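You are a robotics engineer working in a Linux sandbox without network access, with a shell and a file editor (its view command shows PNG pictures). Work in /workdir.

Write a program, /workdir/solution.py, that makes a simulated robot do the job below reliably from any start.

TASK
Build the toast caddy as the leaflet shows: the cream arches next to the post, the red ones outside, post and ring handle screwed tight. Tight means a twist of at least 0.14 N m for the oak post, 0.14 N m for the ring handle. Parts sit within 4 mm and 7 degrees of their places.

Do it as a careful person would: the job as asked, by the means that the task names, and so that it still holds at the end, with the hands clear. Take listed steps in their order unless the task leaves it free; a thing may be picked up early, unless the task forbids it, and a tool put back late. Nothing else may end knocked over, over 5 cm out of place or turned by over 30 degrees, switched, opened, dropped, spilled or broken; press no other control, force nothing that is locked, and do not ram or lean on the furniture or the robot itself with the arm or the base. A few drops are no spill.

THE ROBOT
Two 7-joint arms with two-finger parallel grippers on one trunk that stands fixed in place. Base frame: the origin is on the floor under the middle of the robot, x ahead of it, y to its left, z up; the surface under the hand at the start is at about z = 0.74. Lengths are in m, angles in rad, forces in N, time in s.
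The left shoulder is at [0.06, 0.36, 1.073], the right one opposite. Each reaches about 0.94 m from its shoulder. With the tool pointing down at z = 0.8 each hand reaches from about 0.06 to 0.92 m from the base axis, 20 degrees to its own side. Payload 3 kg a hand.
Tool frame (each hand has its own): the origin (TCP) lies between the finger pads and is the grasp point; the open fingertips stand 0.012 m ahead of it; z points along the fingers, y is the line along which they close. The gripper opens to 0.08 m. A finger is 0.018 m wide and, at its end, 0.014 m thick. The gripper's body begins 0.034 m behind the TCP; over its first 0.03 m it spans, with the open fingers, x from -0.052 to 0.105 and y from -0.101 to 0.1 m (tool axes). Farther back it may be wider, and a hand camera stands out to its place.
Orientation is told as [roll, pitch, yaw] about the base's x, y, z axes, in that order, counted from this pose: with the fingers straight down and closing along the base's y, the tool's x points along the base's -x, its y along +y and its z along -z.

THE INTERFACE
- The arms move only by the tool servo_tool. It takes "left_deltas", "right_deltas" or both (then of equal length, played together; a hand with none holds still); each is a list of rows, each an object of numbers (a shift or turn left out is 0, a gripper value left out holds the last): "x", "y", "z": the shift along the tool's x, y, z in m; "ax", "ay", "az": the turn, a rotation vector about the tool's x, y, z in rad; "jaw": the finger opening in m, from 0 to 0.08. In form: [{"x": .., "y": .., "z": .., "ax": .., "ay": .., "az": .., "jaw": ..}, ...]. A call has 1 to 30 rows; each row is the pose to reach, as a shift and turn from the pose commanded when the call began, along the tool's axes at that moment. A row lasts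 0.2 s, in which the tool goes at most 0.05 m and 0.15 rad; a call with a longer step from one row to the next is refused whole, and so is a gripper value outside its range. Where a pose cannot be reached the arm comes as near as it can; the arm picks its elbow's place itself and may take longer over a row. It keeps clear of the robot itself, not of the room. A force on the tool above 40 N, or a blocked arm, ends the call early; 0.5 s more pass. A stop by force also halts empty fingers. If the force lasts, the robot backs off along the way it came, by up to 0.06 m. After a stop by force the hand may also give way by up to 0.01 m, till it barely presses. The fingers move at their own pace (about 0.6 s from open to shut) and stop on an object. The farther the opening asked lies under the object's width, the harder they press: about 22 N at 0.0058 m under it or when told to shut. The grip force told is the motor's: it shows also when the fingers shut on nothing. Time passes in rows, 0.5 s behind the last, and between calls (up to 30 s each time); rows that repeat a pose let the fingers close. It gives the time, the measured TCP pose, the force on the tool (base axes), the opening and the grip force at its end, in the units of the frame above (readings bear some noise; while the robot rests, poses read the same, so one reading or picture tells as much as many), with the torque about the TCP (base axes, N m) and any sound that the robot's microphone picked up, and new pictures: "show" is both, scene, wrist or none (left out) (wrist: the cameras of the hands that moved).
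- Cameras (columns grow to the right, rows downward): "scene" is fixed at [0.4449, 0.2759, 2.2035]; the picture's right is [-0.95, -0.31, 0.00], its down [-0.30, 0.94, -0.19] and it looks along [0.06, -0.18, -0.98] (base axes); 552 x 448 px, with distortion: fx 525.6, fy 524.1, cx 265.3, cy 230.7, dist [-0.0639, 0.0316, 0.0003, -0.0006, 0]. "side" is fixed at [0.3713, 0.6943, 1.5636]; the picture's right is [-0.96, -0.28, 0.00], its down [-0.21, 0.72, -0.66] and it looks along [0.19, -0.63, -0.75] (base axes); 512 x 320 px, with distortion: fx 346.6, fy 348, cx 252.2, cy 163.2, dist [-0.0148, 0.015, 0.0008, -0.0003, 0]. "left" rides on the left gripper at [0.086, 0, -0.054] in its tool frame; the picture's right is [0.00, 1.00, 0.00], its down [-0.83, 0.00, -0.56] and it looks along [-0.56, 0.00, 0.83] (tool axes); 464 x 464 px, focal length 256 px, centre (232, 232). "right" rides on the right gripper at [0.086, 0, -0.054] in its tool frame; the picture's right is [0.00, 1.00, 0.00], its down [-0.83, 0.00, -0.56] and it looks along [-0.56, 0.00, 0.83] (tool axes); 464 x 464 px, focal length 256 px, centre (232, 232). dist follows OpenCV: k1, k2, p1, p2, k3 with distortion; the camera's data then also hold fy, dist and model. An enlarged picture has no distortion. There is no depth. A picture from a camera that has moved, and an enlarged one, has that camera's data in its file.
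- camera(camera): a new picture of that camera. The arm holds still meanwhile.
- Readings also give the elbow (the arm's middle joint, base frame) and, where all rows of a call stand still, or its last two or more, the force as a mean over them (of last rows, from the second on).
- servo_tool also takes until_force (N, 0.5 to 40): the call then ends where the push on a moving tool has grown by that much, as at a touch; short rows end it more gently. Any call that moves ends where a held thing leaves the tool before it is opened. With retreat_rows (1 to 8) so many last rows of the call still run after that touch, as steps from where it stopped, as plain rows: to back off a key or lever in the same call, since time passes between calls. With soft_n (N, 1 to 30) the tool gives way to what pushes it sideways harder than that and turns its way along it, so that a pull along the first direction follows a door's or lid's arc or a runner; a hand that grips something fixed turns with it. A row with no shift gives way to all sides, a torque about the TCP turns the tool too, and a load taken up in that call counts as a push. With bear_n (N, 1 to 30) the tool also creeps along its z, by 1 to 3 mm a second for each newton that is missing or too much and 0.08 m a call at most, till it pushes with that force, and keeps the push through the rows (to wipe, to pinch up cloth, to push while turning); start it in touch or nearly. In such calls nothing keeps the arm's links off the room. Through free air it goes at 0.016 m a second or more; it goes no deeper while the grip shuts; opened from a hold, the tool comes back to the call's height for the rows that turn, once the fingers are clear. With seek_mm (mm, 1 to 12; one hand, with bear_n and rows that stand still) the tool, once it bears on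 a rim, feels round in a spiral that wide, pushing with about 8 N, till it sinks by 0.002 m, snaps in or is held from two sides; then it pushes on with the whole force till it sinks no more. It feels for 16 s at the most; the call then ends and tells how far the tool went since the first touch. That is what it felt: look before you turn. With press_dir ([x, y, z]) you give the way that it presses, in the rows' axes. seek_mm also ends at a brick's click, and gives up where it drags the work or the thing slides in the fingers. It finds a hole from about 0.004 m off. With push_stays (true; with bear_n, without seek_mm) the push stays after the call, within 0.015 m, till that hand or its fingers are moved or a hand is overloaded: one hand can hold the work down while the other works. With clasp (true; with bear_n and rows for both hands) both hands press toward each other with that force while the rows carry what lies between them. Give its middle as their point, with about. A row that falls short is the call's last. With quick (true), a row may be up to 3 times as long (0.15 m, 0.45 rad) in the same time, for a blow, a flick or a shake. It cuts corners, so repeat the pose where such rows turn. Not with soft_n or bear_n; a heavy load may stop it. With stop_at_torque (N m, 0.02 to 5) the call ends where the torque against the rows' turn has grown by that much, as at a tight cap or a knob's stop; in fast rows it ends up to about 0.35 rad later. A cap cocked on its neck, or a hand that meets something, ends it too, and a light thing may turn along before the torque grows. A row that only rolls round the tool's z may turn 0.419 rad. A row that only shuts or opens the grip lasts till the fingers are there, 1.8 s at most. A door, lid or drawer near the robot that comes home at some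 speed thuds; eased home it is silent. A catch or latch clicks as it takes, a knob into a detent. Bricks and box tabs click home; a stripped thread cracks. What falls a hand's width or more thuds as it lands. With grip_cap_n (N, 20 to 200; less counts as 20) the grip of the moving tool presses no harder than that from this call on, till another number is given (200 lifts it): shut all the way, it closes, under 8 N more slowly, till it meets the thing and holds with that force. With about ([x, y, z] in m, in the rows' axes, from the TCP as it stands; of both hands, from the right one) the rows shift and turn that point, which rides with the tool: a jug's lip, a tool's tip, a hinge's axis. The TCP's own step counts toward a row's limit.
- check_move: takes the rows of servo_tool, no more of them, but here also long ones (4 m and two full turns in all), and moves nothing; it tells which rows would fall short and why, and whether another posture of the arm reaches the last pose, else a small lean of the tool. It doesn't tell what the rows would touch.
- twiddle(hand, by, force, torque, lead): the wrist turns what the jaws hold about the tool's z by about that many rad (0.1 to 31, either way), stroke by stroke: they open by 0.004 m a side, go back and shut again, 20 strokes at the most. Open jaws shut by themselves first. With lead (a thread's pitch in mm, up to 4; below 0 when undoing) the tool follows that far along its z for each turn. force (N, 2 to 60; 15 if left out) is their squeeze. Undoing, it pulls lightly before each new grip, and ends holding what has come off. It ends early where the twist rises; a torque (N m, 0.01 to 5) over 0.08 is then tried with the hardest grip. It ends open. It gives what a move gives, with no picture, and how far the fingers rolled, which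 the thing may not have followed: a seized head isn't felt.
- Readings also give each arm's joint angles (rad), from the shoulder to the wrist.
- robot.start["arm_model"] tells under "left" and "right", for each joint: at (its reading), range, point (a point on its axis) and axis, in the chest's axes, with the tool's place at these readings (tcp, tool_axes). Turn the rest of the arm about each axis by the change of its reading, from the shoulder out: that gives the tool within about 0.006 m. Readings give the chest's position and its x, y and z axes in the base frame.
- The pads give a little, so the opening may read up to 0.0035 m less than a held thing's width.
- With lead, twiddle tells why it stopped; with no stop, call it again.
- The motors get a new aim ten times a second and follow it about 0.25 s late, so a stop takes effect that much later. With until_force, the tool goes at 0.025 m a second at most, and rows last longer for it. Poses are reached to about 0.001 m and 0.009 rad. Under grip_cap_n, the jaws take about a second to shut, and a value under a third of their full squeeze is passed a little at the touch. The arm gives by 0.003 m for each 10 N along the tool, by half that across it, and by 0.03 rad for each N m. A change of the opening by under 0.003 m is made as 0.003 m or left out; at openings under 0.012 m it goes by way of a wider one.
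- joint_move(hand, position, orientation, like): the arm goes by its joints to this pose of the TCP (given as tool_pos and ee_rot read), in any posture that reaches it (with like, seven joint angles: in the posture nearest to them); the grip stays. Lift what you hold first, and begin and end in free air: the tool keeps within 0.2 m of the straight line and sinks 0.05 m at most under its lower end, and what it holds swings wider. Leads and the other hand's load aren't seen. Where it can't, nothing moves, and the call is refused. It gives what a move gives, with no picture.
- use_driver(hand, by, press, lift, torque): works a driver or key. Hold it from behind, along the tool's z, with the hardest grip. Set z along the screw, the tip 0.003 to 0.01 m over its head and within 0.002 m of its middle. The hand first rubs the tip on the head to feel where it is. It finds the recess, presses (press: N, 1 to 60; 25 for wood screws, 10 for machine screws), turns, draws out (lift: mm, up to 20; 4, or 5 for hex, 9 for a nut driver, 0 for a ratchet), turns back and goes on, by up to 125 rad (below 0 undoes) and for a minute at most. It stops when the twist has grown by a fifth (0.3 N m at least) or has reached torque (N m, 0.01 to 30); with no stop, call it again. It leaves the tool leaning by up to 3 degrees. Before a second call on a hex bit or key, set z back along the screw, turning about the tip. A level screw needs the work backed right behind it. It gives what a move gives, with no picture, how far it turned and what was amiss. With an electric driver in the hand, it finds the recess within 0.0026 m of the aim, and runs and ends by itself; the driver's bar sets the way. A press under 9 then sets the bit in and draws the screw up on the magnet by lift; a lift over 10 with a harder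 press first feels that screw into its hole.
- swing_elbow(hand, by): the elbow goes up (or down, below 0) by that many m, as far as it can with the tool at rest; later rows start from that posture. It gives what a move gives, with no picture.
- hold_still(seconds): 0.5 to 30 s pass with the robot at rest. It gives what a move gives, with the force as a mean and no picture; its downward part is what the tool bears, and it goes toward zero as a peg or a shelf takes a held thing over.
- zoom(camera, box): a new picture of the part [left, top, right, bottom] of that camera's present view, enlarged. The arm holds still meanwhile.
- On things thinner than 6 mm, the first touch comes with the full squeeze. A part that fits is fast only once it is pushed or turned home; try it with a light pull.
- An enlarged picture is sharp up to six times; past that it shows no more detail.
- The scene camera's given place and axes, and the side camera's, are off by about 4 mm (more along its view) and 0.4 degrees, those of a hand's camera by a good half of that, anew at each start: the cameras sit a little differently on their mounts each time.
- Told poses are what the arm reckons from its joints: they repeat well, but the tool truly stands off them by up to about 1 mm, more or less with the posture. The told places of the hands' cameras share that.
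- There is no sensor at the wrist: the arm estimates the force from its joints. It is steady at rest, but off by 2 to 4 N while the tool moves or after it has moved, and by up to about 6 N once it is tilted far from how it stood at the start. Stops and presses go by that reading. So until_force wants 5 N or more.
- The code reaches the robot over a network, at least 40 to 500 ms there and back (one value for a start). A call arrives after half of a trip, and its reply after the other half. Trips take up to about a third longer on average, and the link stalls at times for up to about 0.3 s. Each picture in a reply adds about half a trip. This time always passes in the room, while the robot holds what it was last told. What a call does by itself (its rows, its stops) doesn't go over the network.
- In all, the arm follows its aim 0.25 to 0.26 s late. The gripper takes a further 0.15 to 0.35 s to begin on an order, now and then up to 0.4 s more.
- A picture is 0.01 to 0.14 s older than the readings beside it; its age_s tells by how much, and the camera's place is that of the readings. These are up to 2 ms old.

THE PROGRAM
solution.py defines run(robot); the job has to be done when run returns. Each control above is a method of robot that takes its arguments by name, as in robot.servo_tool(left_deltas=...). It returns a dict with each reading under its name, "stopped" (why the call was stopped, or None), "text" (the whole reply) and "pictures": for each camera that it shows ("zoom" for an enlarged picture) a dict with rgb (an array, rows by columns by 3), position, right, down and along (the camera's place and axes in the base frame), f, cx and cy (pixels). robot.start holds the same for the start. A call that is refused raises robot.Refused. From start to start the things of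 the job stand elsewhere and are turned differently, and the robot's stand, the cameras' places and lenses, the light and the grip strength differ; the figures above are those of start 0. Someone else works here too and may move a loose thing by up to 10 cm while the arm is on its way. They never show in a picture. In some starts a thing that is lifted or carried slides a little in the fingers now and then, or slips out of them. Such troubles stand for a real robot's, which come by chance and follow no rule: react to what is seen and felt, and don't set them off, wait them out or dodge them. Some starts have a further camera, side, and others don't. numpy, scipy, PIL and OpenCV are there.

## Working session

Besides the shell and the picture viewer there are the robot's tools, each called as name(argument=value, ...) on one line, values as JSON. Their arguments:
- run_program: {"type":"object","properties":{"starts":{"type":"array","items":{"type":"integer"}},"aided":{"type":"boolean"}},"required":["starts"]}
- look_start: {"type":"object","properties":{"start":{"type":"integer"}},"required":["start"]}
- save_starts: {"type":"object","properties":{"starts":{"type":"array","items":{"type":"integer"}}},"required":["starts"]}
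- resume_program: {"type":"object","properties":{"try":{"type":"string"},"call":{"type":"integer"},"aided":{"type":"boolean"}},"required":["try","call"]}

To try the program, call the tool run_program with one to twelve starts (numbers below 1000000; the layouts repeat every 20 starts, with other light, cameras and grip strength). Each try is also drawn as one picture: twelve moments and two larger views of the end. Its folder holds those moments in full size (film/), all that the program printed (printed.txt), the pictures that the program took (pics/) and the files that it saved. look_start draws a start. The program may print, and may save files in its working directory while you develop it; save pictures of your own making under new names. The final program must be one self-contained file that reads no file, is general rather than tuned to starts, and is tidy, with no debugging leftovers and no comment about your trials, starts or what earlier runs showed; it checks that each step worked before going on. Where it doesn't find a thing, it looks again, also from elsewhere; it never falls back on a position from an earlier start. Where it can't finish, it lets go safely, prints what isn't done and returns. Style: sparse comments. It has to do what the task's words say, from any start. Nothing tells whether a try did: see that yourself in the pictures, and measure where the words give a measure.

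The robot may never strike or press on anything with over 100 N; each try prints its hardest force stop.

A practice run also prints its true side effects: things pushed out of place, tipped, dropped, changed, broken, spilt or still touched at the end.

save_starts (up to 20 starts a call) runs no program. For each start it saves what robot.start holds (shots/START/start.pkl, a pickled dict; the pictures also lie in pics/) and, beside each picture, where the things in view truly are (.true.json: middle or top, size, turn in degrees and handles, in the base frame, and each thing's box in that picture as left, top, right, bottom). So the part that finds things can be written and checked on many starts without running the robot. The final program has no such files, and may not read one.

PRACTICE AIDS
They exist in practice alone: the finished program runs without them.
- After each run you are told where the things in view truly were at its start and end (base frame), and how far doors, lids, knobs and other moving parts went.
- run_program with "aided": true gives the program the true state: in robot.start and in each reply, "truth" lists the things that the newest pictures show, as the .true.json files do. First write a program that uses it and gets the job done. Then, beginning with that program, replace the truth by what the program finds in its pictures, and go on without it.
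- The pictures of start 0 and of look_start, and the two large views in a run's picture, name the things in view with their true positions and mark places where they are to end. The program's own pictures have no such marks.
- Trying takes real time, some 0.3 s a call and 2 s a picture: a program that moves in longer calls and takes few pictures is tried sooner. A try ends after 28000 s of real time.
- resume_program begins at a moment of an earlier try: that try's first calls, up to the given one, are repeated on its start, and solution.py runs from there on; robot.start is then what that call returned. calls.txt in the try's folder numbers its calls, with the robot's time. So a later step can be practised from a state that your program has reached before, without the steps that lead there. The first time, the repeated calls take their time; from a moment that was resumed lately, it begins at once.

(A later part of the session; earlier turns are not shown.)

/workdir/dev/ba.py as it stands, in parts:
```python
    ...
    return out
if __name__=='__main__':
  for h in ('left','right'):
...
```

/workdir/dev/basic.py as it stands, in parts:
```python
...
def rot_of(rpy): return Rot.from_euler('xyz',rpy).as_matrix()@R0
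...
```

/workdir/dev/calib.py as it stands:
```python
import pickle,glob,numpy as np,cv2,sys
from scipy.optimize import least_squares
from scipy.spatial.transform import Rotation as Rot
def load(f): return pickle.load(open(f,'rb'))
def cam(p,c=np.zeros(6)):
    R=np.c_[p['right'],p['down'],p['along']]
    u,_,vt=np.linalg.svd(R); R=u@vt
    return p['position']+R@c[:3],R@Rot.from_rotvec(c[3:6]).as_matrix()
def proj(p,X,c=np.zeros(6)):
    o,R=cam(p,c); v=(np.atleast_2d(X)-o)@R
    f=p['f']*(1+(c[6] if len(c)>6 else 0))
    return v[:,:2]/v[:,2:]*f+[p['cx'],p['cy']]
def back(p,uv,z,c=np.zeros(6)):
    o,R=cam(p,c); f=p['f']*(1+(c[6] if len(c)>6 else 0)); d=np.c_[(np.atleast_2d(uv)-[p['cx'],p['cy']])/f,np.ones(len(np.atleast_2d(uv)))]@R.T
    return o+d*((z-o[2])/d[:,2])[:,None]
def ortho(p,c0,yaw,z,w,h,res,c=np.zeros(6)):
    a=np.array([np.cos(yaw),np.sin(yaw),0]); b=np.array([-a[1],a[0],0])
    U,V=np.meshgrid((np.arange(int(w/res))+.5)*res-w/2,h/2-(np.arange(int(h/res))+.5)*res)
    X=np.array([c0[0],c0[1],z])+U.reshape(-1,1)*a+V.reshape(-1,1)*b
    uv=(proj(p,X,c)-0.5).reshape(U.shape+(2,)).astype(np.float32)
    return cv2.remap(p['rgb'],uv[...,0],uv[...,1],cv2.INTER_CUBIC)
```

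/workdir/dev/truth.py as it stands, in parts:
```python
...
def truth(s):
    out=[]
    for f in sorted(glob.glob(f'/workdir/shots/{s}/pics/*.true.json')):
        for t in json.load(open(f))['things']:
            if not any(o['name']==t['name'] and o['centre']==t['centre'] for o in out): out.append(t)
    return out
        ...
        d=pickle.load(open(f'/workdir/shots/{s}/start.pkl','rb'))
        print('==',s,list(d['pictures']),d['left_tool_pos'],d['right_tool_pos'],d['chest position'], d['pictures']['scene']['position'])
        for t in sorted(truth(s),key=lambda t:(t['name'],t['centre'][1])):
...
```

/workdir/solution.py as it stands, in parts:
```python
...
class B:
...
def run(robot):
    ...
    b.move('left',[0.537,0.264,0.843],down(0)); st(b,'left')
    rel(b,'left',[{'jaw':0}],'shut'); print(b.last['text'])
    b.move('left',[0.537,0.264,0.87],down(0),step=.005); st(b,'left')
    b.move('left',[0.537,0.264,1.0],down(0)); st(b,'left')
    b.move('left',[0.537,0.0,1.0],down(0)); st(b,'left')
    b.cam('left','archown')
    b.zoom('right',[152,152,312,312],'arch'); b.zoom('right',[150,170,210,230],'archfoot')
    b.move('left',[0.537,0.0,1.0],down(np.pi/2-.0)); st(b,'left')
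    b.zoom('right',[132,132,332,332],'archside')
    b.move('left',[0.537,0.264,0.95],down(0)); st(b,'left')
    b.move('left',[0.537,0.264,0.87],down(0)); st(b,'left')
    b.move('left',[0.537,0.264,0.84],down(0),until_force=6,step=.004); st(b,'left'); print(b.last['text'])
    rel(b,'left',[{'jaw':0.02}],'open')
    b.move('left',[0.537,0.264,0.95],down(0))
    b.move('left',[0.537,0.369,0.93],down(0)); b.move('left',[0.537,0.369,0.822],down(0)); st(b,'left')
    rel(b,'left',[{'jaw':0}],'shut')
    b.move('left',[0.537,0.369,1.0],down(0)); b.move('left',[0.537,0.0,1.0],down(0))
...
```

View /workdir/dev/m.png

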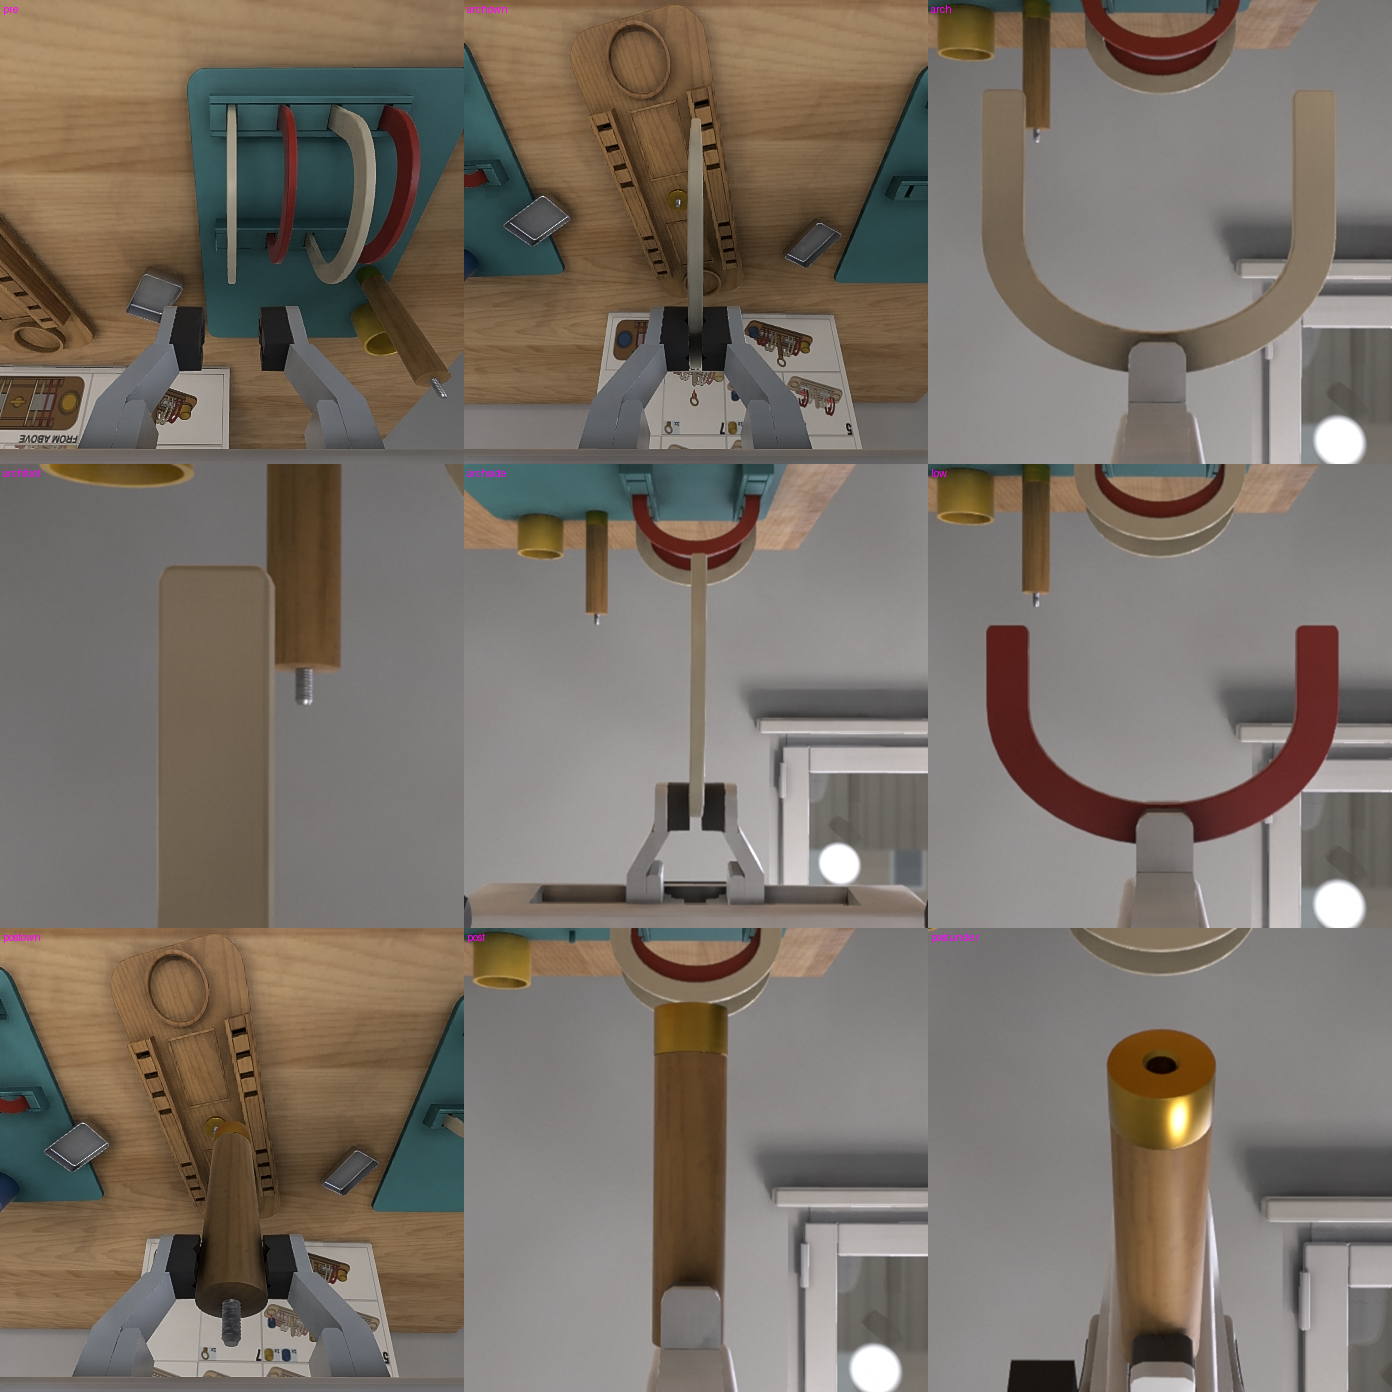

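```bash
cd /workdir; grep -v "^left_\|^right_\|^chest" runs/004*/printed.txt | sed 's/\[.left_mean.*//; s/\["left joints.*//' | cut -c1-190 | head -42; cat > dev/geo2.py <<'E'
import sys; sys.path.insert(0,'/workdir/dev')
from calib import *
from basic import rot_of
c=np.array([-1.1,-0.18,2.75,0.63,5.22,-1.64,4.08])*1e-3
def plane(p,o,a,b,u0,u1,v0,v1,res,c):
    U,V=np.meshgrid(np.arange(u0,u1,res)+res/2,np.arange(v1,v0,-res)-res/2)
    X=o+U.reshape(-1,1)*a+V.reshape(-1,1)*b
    uv=(proj(p,X,c)-.5).reshape(U.shape+(2,)).astype(np.float32)
    im=cv2.remap(p['rgb'],uv[...,0],uv[...,1],cv2.INTER_CUBIC)
    for u in np.arange(np.ceil(u0*100),u1*100):
        x=int(round((u/100-u0)/res)); cv2.putText(im,str(int(u*10)),(x-10,12),0,.35,(0,255,255),1)
        for v in np.arange(np.ceil(v0*100),v1*100):
            y=int(round((v1-v/100)/res)); cv2.circle(im,(x,y),1,(0,255,255),-1)
            if x<0.01/res: cv2.putText(im,str(int(v*10)),(2,y+4),0,.35,(0,255,255),1)
    return im
if __name__=='__main__':
  out=[]
  for n,dy in(('arch',-.0025),('low',-.0025),('post',0),('archside',0)):
    p=load(glob.glob(f'runs/004*/{n}.pkl')[0]); s=p['state']; R=rot_of(s['left_ee_rot'])
    out.append(plane(p,np.array(s['left_tool_pos'])+[0,dy,0],-R[:,0] if n!='archside' else -R[:,1],-R[:,2],-.07,.07,-.11,.04,.0002,c))
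  cv2.imwrite('dev/m.png',np.vstack([np.hstack(out[:2]),np.hstack(out[2:])])[...,::-1])
E
python3 dev/geo2.py
```

```text
 4.8 [0.5369, 0.2641, 0.8997] [0.0, 0.0, -0.002] F [1.9, -0.2, 1.2] T [-0.14, 0.11, -0.09] w 0.0219 0.0 None 
{'y': 0.0003} 5.5 [0.537, 0.264, 0.8997] [0.002, 0.002, 0.0] F [1.7, -0.5, 0.4] T [-0.13, 0.11, -0.02] w 0.0219 0.1 None 
{'y': 0.0003} 6.3 [0.537, 0.2641, 0.8998] [0.002, 0.002, 0.0] F [1.7, -0.5, 0.3] T [-0.13, 0.1, -0.02] w 0.0219 0.1 None 
{'y': 0.0003} 7.1 [0.5368, 0.2652, 0.8998] [0.002, 0.002, 0.0] F [1.3, -0.6, -0.1] T [-0.09, 0.0, -0.09] w 0.0219 0.1 None 
{'y': -0.0003} 7.9 [0.5368, 0.2652, 0.8999] [0.002, 0.002, 0.0] F [1.2, -0.6, -0.1] T [-0.09, 0.01, -0.1] w 0.0219 0.1 None 
{'y': -0.0003} 8.7 [0.5371, 0.2637, 0.8998] [0.002, 0.002, 0.0] F [0.1, 0.7, -0.7] T [-0.18, 0.04, -0.04] w 0.0219 0.0 None 
{'y': -0.0003} 9.5 [0.5371, 0.2638, 0.8998] [0.002, 0.002, 0.0] F [0.1, 0.7, -0.7] T [-0.18, 0.04, -0.05] w 0.0219 0.0 None 
{'az': 0.003} 10.3 [0.5371, 0.2638, 0.8998] [0.002, 0.002, 0.0] F [0.1, 0.7, -0.7] T [-0.17, 0.05, -0.05] w 0.0219 0.0 None 
{'az': 0.003} 11.1 [0.5371, 0.2638, 0.8998] [0.002, 0.002, 0.0] F [0.1, 0.7, -0.7] T [-0.17, 0.05, -0.05] w 0.0219 0.1 None 
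{'az': 0.003} 11.8 [0.5371, 0.2638, 0.8998] [0.002, 0.002, -0.01] F [0.9, 0.1, -0.1] T [-0.17, 0.11, -0.09] w 0.0219 0.1 None 
{'az': -0.003} 12.6 [0.5371, 0.2638, 0.8998] [0.002, 0.002, -0.009] F [0.9, 0.1, -0.1] T [-0.16, 0.12, -0.09] w 0.0219 0.1 None 
{'az': -0.003} 13.4 [0.5371, 0.2638, 0.8998] [0.002, 0.002, 0.0] F [0.8, -0.7, 0.2] T [-0.06, 0.14, -0.13] w 0.0219 0.0 None 
{'az': -0.003} 14.2 [0.5371, 0.2638, 0.8998] [0.002, 0.002, 0.0] F [0.8, -0.7, 0.2] T [-0.05, 0.14, -0.12] w 0.0219 0.1 None 
{'ax': 0.003} 15.0 [0.5371, 0.2638, 0.8998] [0.002, 0.002, 0.0] F [0.9, -0.7, 0.2] T [-0.06, 0.14, -0.13] w 0.0219 0.3 None 
{'ax': 0.003} 15.8 [0.537, 0.2639, 0.8998] [-0.007, -0.002, 0.0] F [1.6, -1.4, -0.4] T [-0.07, 0.15, -0.11] w 0.0219 0.0 None 
{'ax': -0.003} 16.6 [0.5371, 0.2639, 0.8998] [-0.007, -0.002, 0.0] F [1.6, -1.4, -0.4] T [-0.08, 0.15, -0.11] w 0.0219 0.0 None 
{'ax': -0.003} 17.3 [0.5372, 0.2638, 0.8998] [0.002, 0.002, 0.0] F [1.0, -1.2, -0.7] T [-0.06, 0.09, -0.03] w 0.0219 0.1 None 
{'x': 0.0005} 18.1 [0.5371, 0.2638, 0.8998] [0.002, 0.002, 0.0] F [1.0, -1.2, -0.7] T [-0.05, 0.07, -0.02] w 0.0219 0.1 None 
{'x': -0.0005} 18.9 [0.5371, 0.2638, 0.8998] [0.002, 0.002, 0.0] F [1.0, -1.2, -0.7] T [-0.04, 0.08, -0.03] w 0.0219 0.1 None 
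hold 21.5 [0.5371, 0.2638, 0.8998] [0.002, 0.002, 0.0] F [1.0, -1.2, -0.7] T [-0.05, 0.08, -0.03] w 0.0219 0.0 None 
 22.6 [0.5371, 0.264, 0.8432] [0.002, 0.002, 0.0] F [1.4, -1.3, 0.7] T [0.02, 0.13, 0.09] w 0.0219 0.0 None 
shut 24.0 [0.5373, 0.2639, 0.843] [0.002, 0.002, -0.002] F [1.4, -1.1, 0.6] T [0.0, 0.16, 0.08] w 0.0048 22.4 None 
clock: 24.0
left joints allow a turn about the tool's z of: [4.538, -2.618]
 25.8 [0.5371, 0.2644, 0.8702] [-0.007, -0.002, -0.002] F [1.3, -1.0, -2.9] T [-0.18, -0.09, -0.09] w 0.0048 22.4 None 
 27.1 [0.5359, 0.2636, 1.0001] [0.0, -0.004, 0.0] F [-0.4, -1.0, -1.1] T [-0.06, -0.16, -0.1] w 0.0048 21.9 None 
 28.9 [0.5384, 0.0001, 0.999] [0.007, 0.0, 0.004] F [-0.3, 0.1, -0.4] T [-0.22, 0.0, -0.05] w 0.0048 22.1 None 
 32.5 [0.5373, -0.0003, 0.9997] [0.005, 0.007, 1.569] F [0.6, -0.9, -1.6] T [-0.17, 0.12, -0.09] w 0.0048 22.0 None 
 35.7 [0.5365, 0.2641, 0.9505] [0.0, 0.0, 0.009] F [1.4, -2.0, -0.8] T [0.11, 0.12, 0.11] w 0.0048 21.9 None 
 36.6 [0.537, 0.2648, 0.8701] [0.002, -0.005, -0.002] F [1.0, -0.9, 0.7] T [-0.04, 0.05, -0.01] w 0.0048 21.9 None 
stopped stopped in row 8 (left hand): the force on the tool changed by as much as was asked; the commanded pose now lies on the row's line, as far along as the tool got
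 39.1 [0.5379, 0.2637, 0.843] [0.003, -0.003, -0.002] F [0.9, -1.3, 1.4] T [-0.02, 0.03, 0.07] w 0.0048 22.2 stopped in row 8 (left hand): the force on the tool changed by as much as was ask
clock: 39.1
left joints allow a turn about the tool's z of: [3.84, -2.618]
stopped in row 8 (left hand): the force on the tool changed by as much as was asked; the commanded pose now lies on the row's line, as far along as the tool got
open 40.3 [0.5378, 0.2637, 0.843] [0.003, -0.003, -0.004] F [0.6, -1.4, 1.4] T [-0.04, 0.03, 0.08] w 0.0198 0.0 None 
 44.2 [0.5363, 0.3691, 0.8215] [-0.004, 0.0, 0.002] F [0.3, -1.4, -0.9] T [0.0, 0.13, -0.05] w 0.0198 0.0 None 
shut 45.6 [0.5366, 0.3693, 0.8216] [0.005, 0.003, 0.002] F [-0.1, -0.1, -1.0] T [-0.24, 0.06, 0.05] w 0.0048 21.7 None 
stopped stopped in row 8 (left hand): the force on the tool changed by as much as was asked; the commanded pose now lies on the row's line, as far along as the tool got
 58.1 [0.5369, 0.3687, 0.8214] [0.0, 0.005, 0.0] F [0.7, -0.3, 0.4] T [-0.12, 0.09, 0.08] w 0.0048 22.4 stopped in row 8 (left hand): the force on the tool changed by as much as was asked; t
open 59.2 [0.5369, 0.3687, 0.8214] [0.0, 0.005, 0.0] F [0.6, -0.3, 0.7] T [-0.12, 0.1, 0.08] w 0.0198 0.1 None 
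 63.7 [0.6472, 0.4123, 0.8493] [0.0, 0.0, 0.0] F [0.5, 0.3, -0.8] T [-0.25, -0.02, 0.1] w 0.0498 0.1 None 
```

View /workdir/dev/m.png

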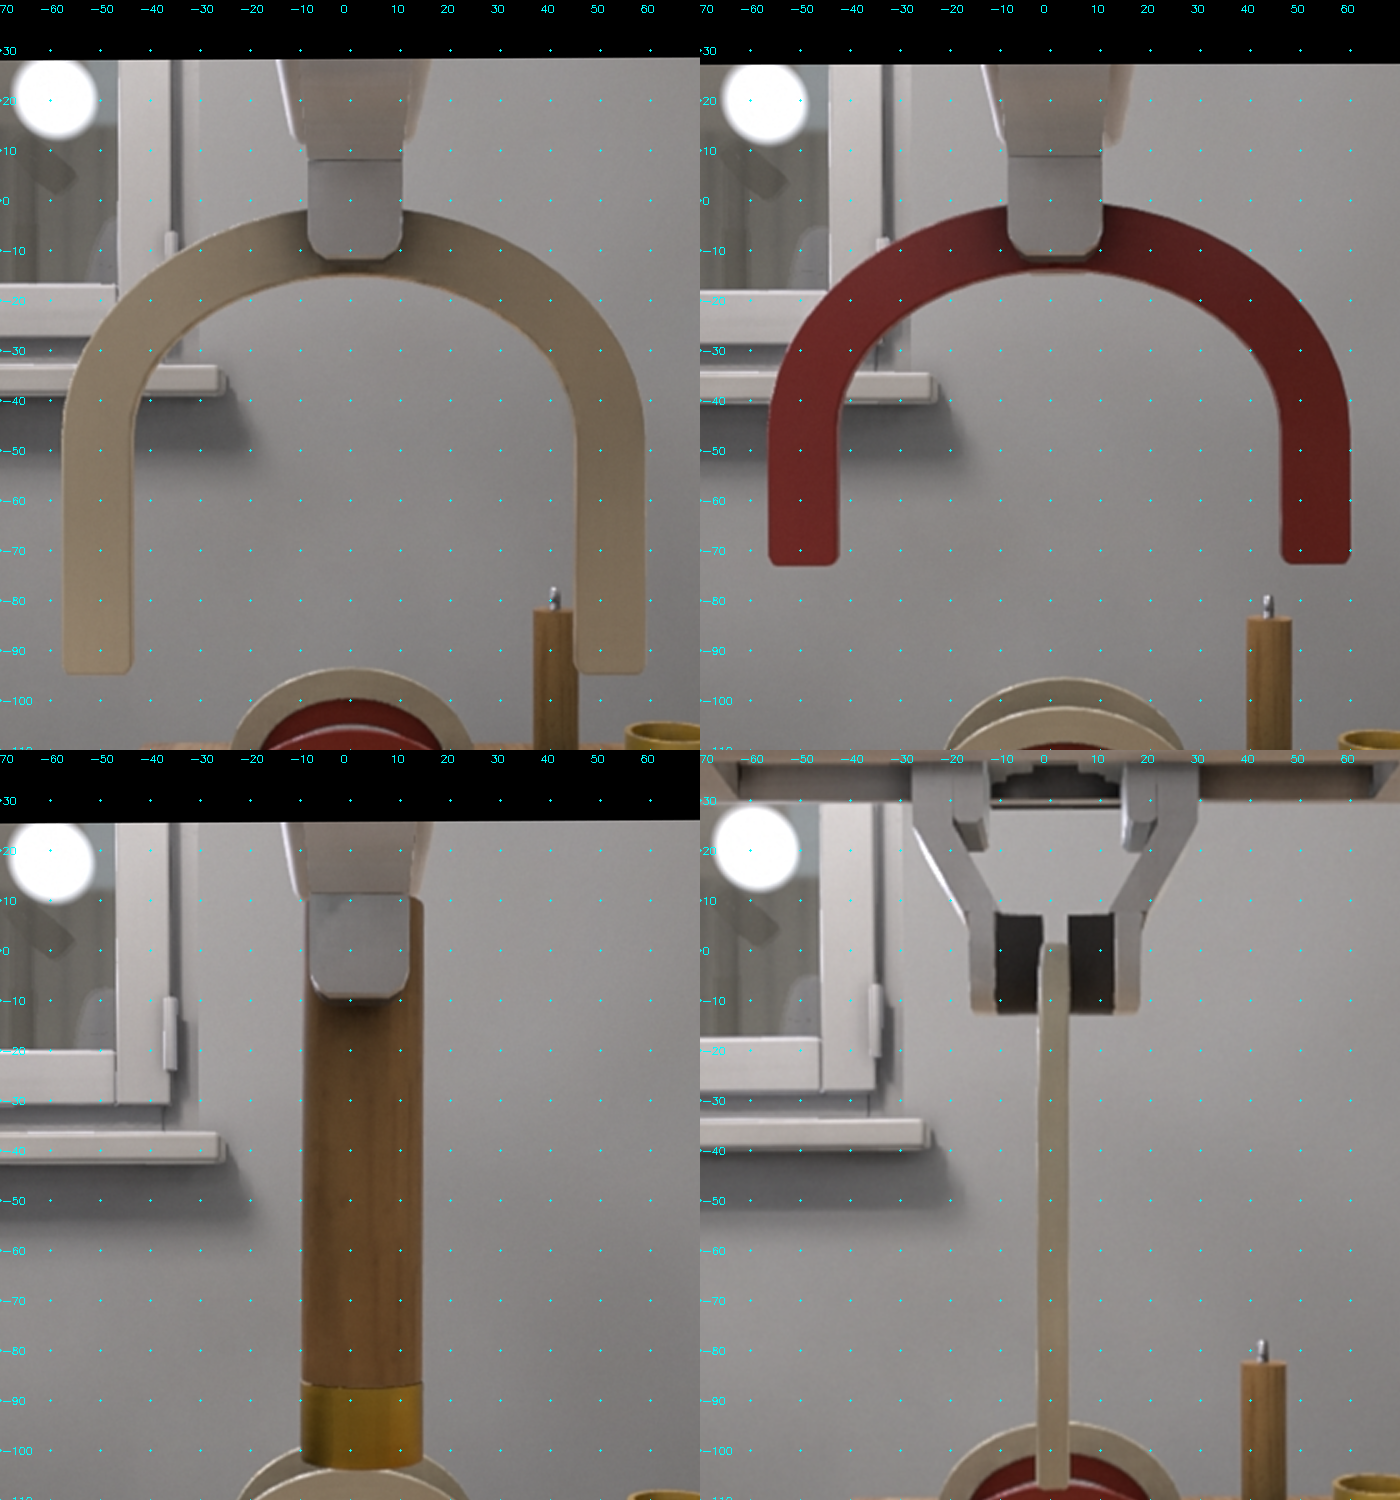

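```bash
cd /workdir; df -h . | tail -1
cat > dev/p1.py <<'E'
import cv2
import numpy as np
from scipy.optimize import least_squares
from scipy.spatial import cKDTree
from scipy.spatial.transform import Rotation

TABLE = 0.740
UP = np.array([0.0, 0.0, 1.0])


class Trouble(Exception):
    """A step did not work."""


# ---------------------------------------------------------------- geometry

def turn(vector):
    return Rotation.from_rotvec(vector).as_matrix()


def rotvec(R):
    return Rotation.from_matrix(R).as_rotvec()


def pose(p=(0, 0, 0), R=None):
    T = np.eye(4)
    T[:3, 3] = p
    if R is not None:
        T[:3, :3] = R
    return T


def shift(x=0.0, y=0.0, z=0.0):
    return pose((x, y, z))


def rx(a):
    return pose(R=turn([a, 0, 0]))


def ry(a):
    return pose(R=turn([0, a, 0]))


def rz(a):
    return pose(R=turn([0, 0, a]))


def inv(T):
    return pose(-T[:3, :3].T @ T[:3, 3], T[:3, :3].T)


def apply(T, points):
    return np.asarray(points) @ T[:3, :3].T + T[:3, 3]


def unit(v):
    return v / np.maximum(np.linalg.norm(v, axis=-1, keepdims=True), 1e-12)


def yaw_of(T):
    return np.arctan2(T[1, 0], T[0, 0])


def gap(A, B):
    return np.linalg.norm(A[:3, 3] - B[:3, 3]), np.linalg.norm(rotvec(A[:3, :3].T @ B[:3, :3]))


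def swing(a, b):
    """Rotation vector of the shortest turn from direction a to direction b."""
    axis = np.cross(a, b)
    return unit(axis) * np.arctan2(np.linalg.norm(axis), a @ b)


DOWN = ry(np.pi)
LENS = pose((0.0856, 0, -0.0547), np.array([[0, -0.827, -0.562], [1, 0, 0], [0, -0.562, 0.827]]))


def tool_down(p, yaw=0.0, pitch=0.0):
    return pose(p) @ rz(yaw) @ ry(pitch) @ DOWN


def looking_at(point, distance, yaw=0.0, pitch=0.0):
    """Tool pose that has the point in the middle of the hand's picture."""
    T = tool_down((0, 0, 0), yaw, pitch)
    return pose(point - apply(T @ LENS, [0, 0, distance])) @ T


# ---------------------------------------------------------------- arms

class Arm:
    def __init__(self, job, name):
        self.job, self.robot, self.name = job, job.robot, name
        self.side = 1 if name == "left" else -1
        start = self.robot.start
        model = start["arm_model"][name]
        chest = pose(start["chest position"], np.array(start["chest axes"]).T)
        self.q0 = np.array(model["at"])
        self.limits = np.array(model["range"])
        self.points = apply(chest, model["point"])
        self.axes = np.array(model["axis"]) @ chest[:3, :3].T
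        self.tcp0 = chest @ pose(model["tcp"], np.array(model["tool_axes"]).T)
        self.mount = np.zeros(6)

    def read(self, what):
        return np.array(self.job.state[f"{self.name}_{what}"])

    @property
    def tool(self):
        R = Rotation.from_euler("xyz", self.read("ee_rot")).as_matrix()
        return pose(self.read("tool_pos"), R) @ DOWN

    @property
    def width(self):
        return float(self.read("gripper_width"))

    def forward(self, q):
        T, points, axes = np.eye(4), [], []
        turns = turn(self.axes * (q - self.q0)[:, None])
        for point, axis, R in zip(self.points, self.axes, turns):
            points.append(apply(T, point))
            axes.append(T[:3, :3] @ axis)
            T = T @ pose(point - R @ point, R)
        return T @ self.tcp0, np.array(points), np.array(axes)

    def solve(self, goal):
        """Joint angles with the elbow up, and how far they are from the arm's limits."""
        q = self.q0.copy()
        q[[2, 4]] = 0
        reach = goal[:2, 3] - self.points[0, :2]
        q[0] = np.arctan2(reach[1], reach[0]) * self.axes[0, 2]
        T, _, axes = self.forward(q)
        upright = turn(swing(T[:3, 2], goal[:3, 2])) @ T[:3, :3]
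        q[6] += rotvec(goal[:3, :3] @ upright.T) @ goal[:3, 2] * np.sign(axes[6] @ T[:3, 2])
        for _ in range(25):
            T, points, axes = self.forward(q)
            error = np.r_[goal[:3, 3] - T[:3, 3], 0.3 * rotvec(goal[:3, :3] @ T[:3, :3].T)]
            if np.linalg.norm(error) < 5e-4:
                break
            J = np.r_[np.cross(axes, T[:3, 3] - points).T, 0.3 * axes.T] * [1, 1, 0.4, 1, 1, 1, 1]
            step = J.T @ np.linalg.solve(J @ J.T + 1e-4 * np.eye(6), error) * [1, 1, 0.4, 1, 1, 1, 1]
            q += step * min(1, 0.5 / np.abs(step).max())
        else:
            return q, -1.0
        middle = self.limits[6].mean()
        q[6] = middle + (q[6] - middle + np.pi) % (2 * np.pi) - np.pi
        margin = np.minimum(q - self.limits[:, 0], self.limits[:, 1] - q)
        margin[3] -= 0.35
        return q, margin.min()

    def path(self, goals, speed=1.0):
        """Poses of single rows through the goals; the wrist rolls the way its joint allows."""
        T, wrist, poses = self.tool, self.read("joint angles")[6], []
        for goal in goals:
            lean = swing(T[:3, 2], goal[:3, 2])
            roll = rotvec((turn(lean) @ T[:3, :3]).T @ goal[:3, :3])[2]
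            move = goal[:3, 3] - T[:3, 3]
            if abs(roll) > 0.3 or np.linalg.norm(move[:2]) > 0.1:
                end = self.solve(goal)[0][6]
                sense = np.sign(self.axes[6] @ self.tcp0[:3, 2])
                roll += 2 * np.pi * np.round((sense * (end - wrist) - roll) / (2 * np.pi))
                wrist = end
            angle = np.hypot(np.linalg.norm(lean), roll)
            count = int(np.ceil(max(np.linalg.norm(move) / 0.048, angle / 0.14, 1e-3) / speed))
            for s in np.arange(1, count + 1) / count:
                poses.append(pose(T[:3, 3] + s * move, turn(s * lean) @ T[:3, :3]) @ rz(s * roll))
            T = goal
        return poses

    def rows(self, origin, poses, jaw=None):
        rows = []
        for T in poses:
            D = inv(origin) @ T
            row = dict(zip(("x", "y", "z", "ax", "ay", "az"), map(float, np.r_[D[:3, 3], rotvec(D[:3, :3])])))
            if jaw is not None:
                row["jaw"] = float(np.clip(jaw, 0, 0.08))
            rows.append(row)
        return rows

    def play(self, poses, jaw=None, **options):
        origin = self.tool
        for k in range(0, len(poses), 30):
            rows = self.rows(origin, poses[k:k + 30], jaw)
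            if self.job.call("servo_tool", **{self.name + "_deltas": rows}, **options)["stopped"]:
                return False
            origin = poses[k:k + 30][-1]
        return True

    def go(self, *goals, jaw=None, speed=1.0, **options):
        return self.play(self.path(goals, speed), jaw, **options)

    def jaw(self, width):
        self.play([self.tool], width)
        return self.width


E
cat > dev/collect.py <<'E'
import pickle
class J:
    def __init__(s,robot):
        s.robot=robot; s.state=dict(robot.start); s.L=Arm(s,'left'); s.R=Arm(s,'right'); s.data=[]; s.truth={}
    def call(s,name,**kw):
        r=getattr(s.robot,name)(**kw)
        if 'clock' in r: s.state=r
        if r.get('stopped'): print(name,r['stopped'])
        return r
    def shot(s,arm,tag,half=None,box=None):
        if half: box=[232-half,232-half,232+half,232+half]
        r=s.call('zoom',camera=arm.name,box=box) if box else s.call('camera',camera=arm.name)
        p=dict(r['pictures']['zoom' if box else arm.name]); p['png']=cv2.imencode('.png',p.pop('rgb'))[1]
        p.update(tag=tag,hand=arm.name,tool=arm.tool,width=arm.width,truth=r.get('truth'),q=arm.read('joint angles'))
        s.data.append(p)
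        for t in r.get('truth') or []: s.truth[(t['name'],tuple(np.round(t['centre'],2)))]=t
        return p
    def dump(s): pickle.dump(s.data,open('data.pkl','wb'))
def goto(a,T,**kw):
    a.go(T,**kw); d=gap(a.tool,T)
    if d[0]>.003 or d[1]>.02: print('short',a.name,np.round(d,3),T[:3,3].round(3),a.solve(T)[0].round(2),round(a.solve(T)[1],2),a.read('joint angles'))
E
cat dev/p1.py dev/collect.py > solution.py; cat >> solution.py <<'E'
def run(robot):
    j=J(robot)
    for a in (j.L,j.R):
        goto(a,tool_down((.52,.42*a.side,1.08),0,.3)); j.shot(a,'survey')
    for a in (j.L,j.R):
        goto(a,tool_down((.52,.12*a.side,1.08),0,.3)); j.shot(a,'survey')
        base=[t for t in j.truth.values() if 'base' in t['name']][0]; c=np.array(base['centre'])
        for yaw,pitch,dist in((0,.3,.3),(-1.3,0,.26),(-2.7,0.1,.3),(.9,-.1,.28)):
            goto(a,looking_at(c,dist,yaw*a.side,pitch)); j.shot(a,'cal',box=[62,0,402,340])
        seen=[]
        for t in list(j.truth.values()):
            c=np.array(t['centre']); n=t['name']; yaw=np.radians(t['yaw'])
            if c[1]*a.side<0 or 'base' in n or 'board' in n or n in seen: continue
            seen.append(n)
            if 'arch' in n: yaw+=np.pi/2
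            if 'pot' in n or 'post' in n: yaw=0
            if 'ring' in n: yaw-=np.pi/2
            else: yaw=(yaw+np.pi/2)%np.pi-np.pi/2
            top=t['foot_top_z'][1]
            if top<.8: goto(a,tool_down((a.tool[0,3],a.tool[1,3],.96),yaw_of(a.tool@DOWN)))
            goto(a,tool_down((c[0],c[1],max(top+.07,.90)),yaw)); j.shot(a,n,box=[112,60,352,300])
            goto(a,looking_at(c,.24,yaw+.7*np.sign(-yaw-.01*a.side),.1)); j.shot(a,n,half=90)
        goto(a,tool_down((.45,.42*a.side,1.08),0,0))
    j.dump()
E
```

```text
/dev/vda        252G  1.5G   80G   2% /
```

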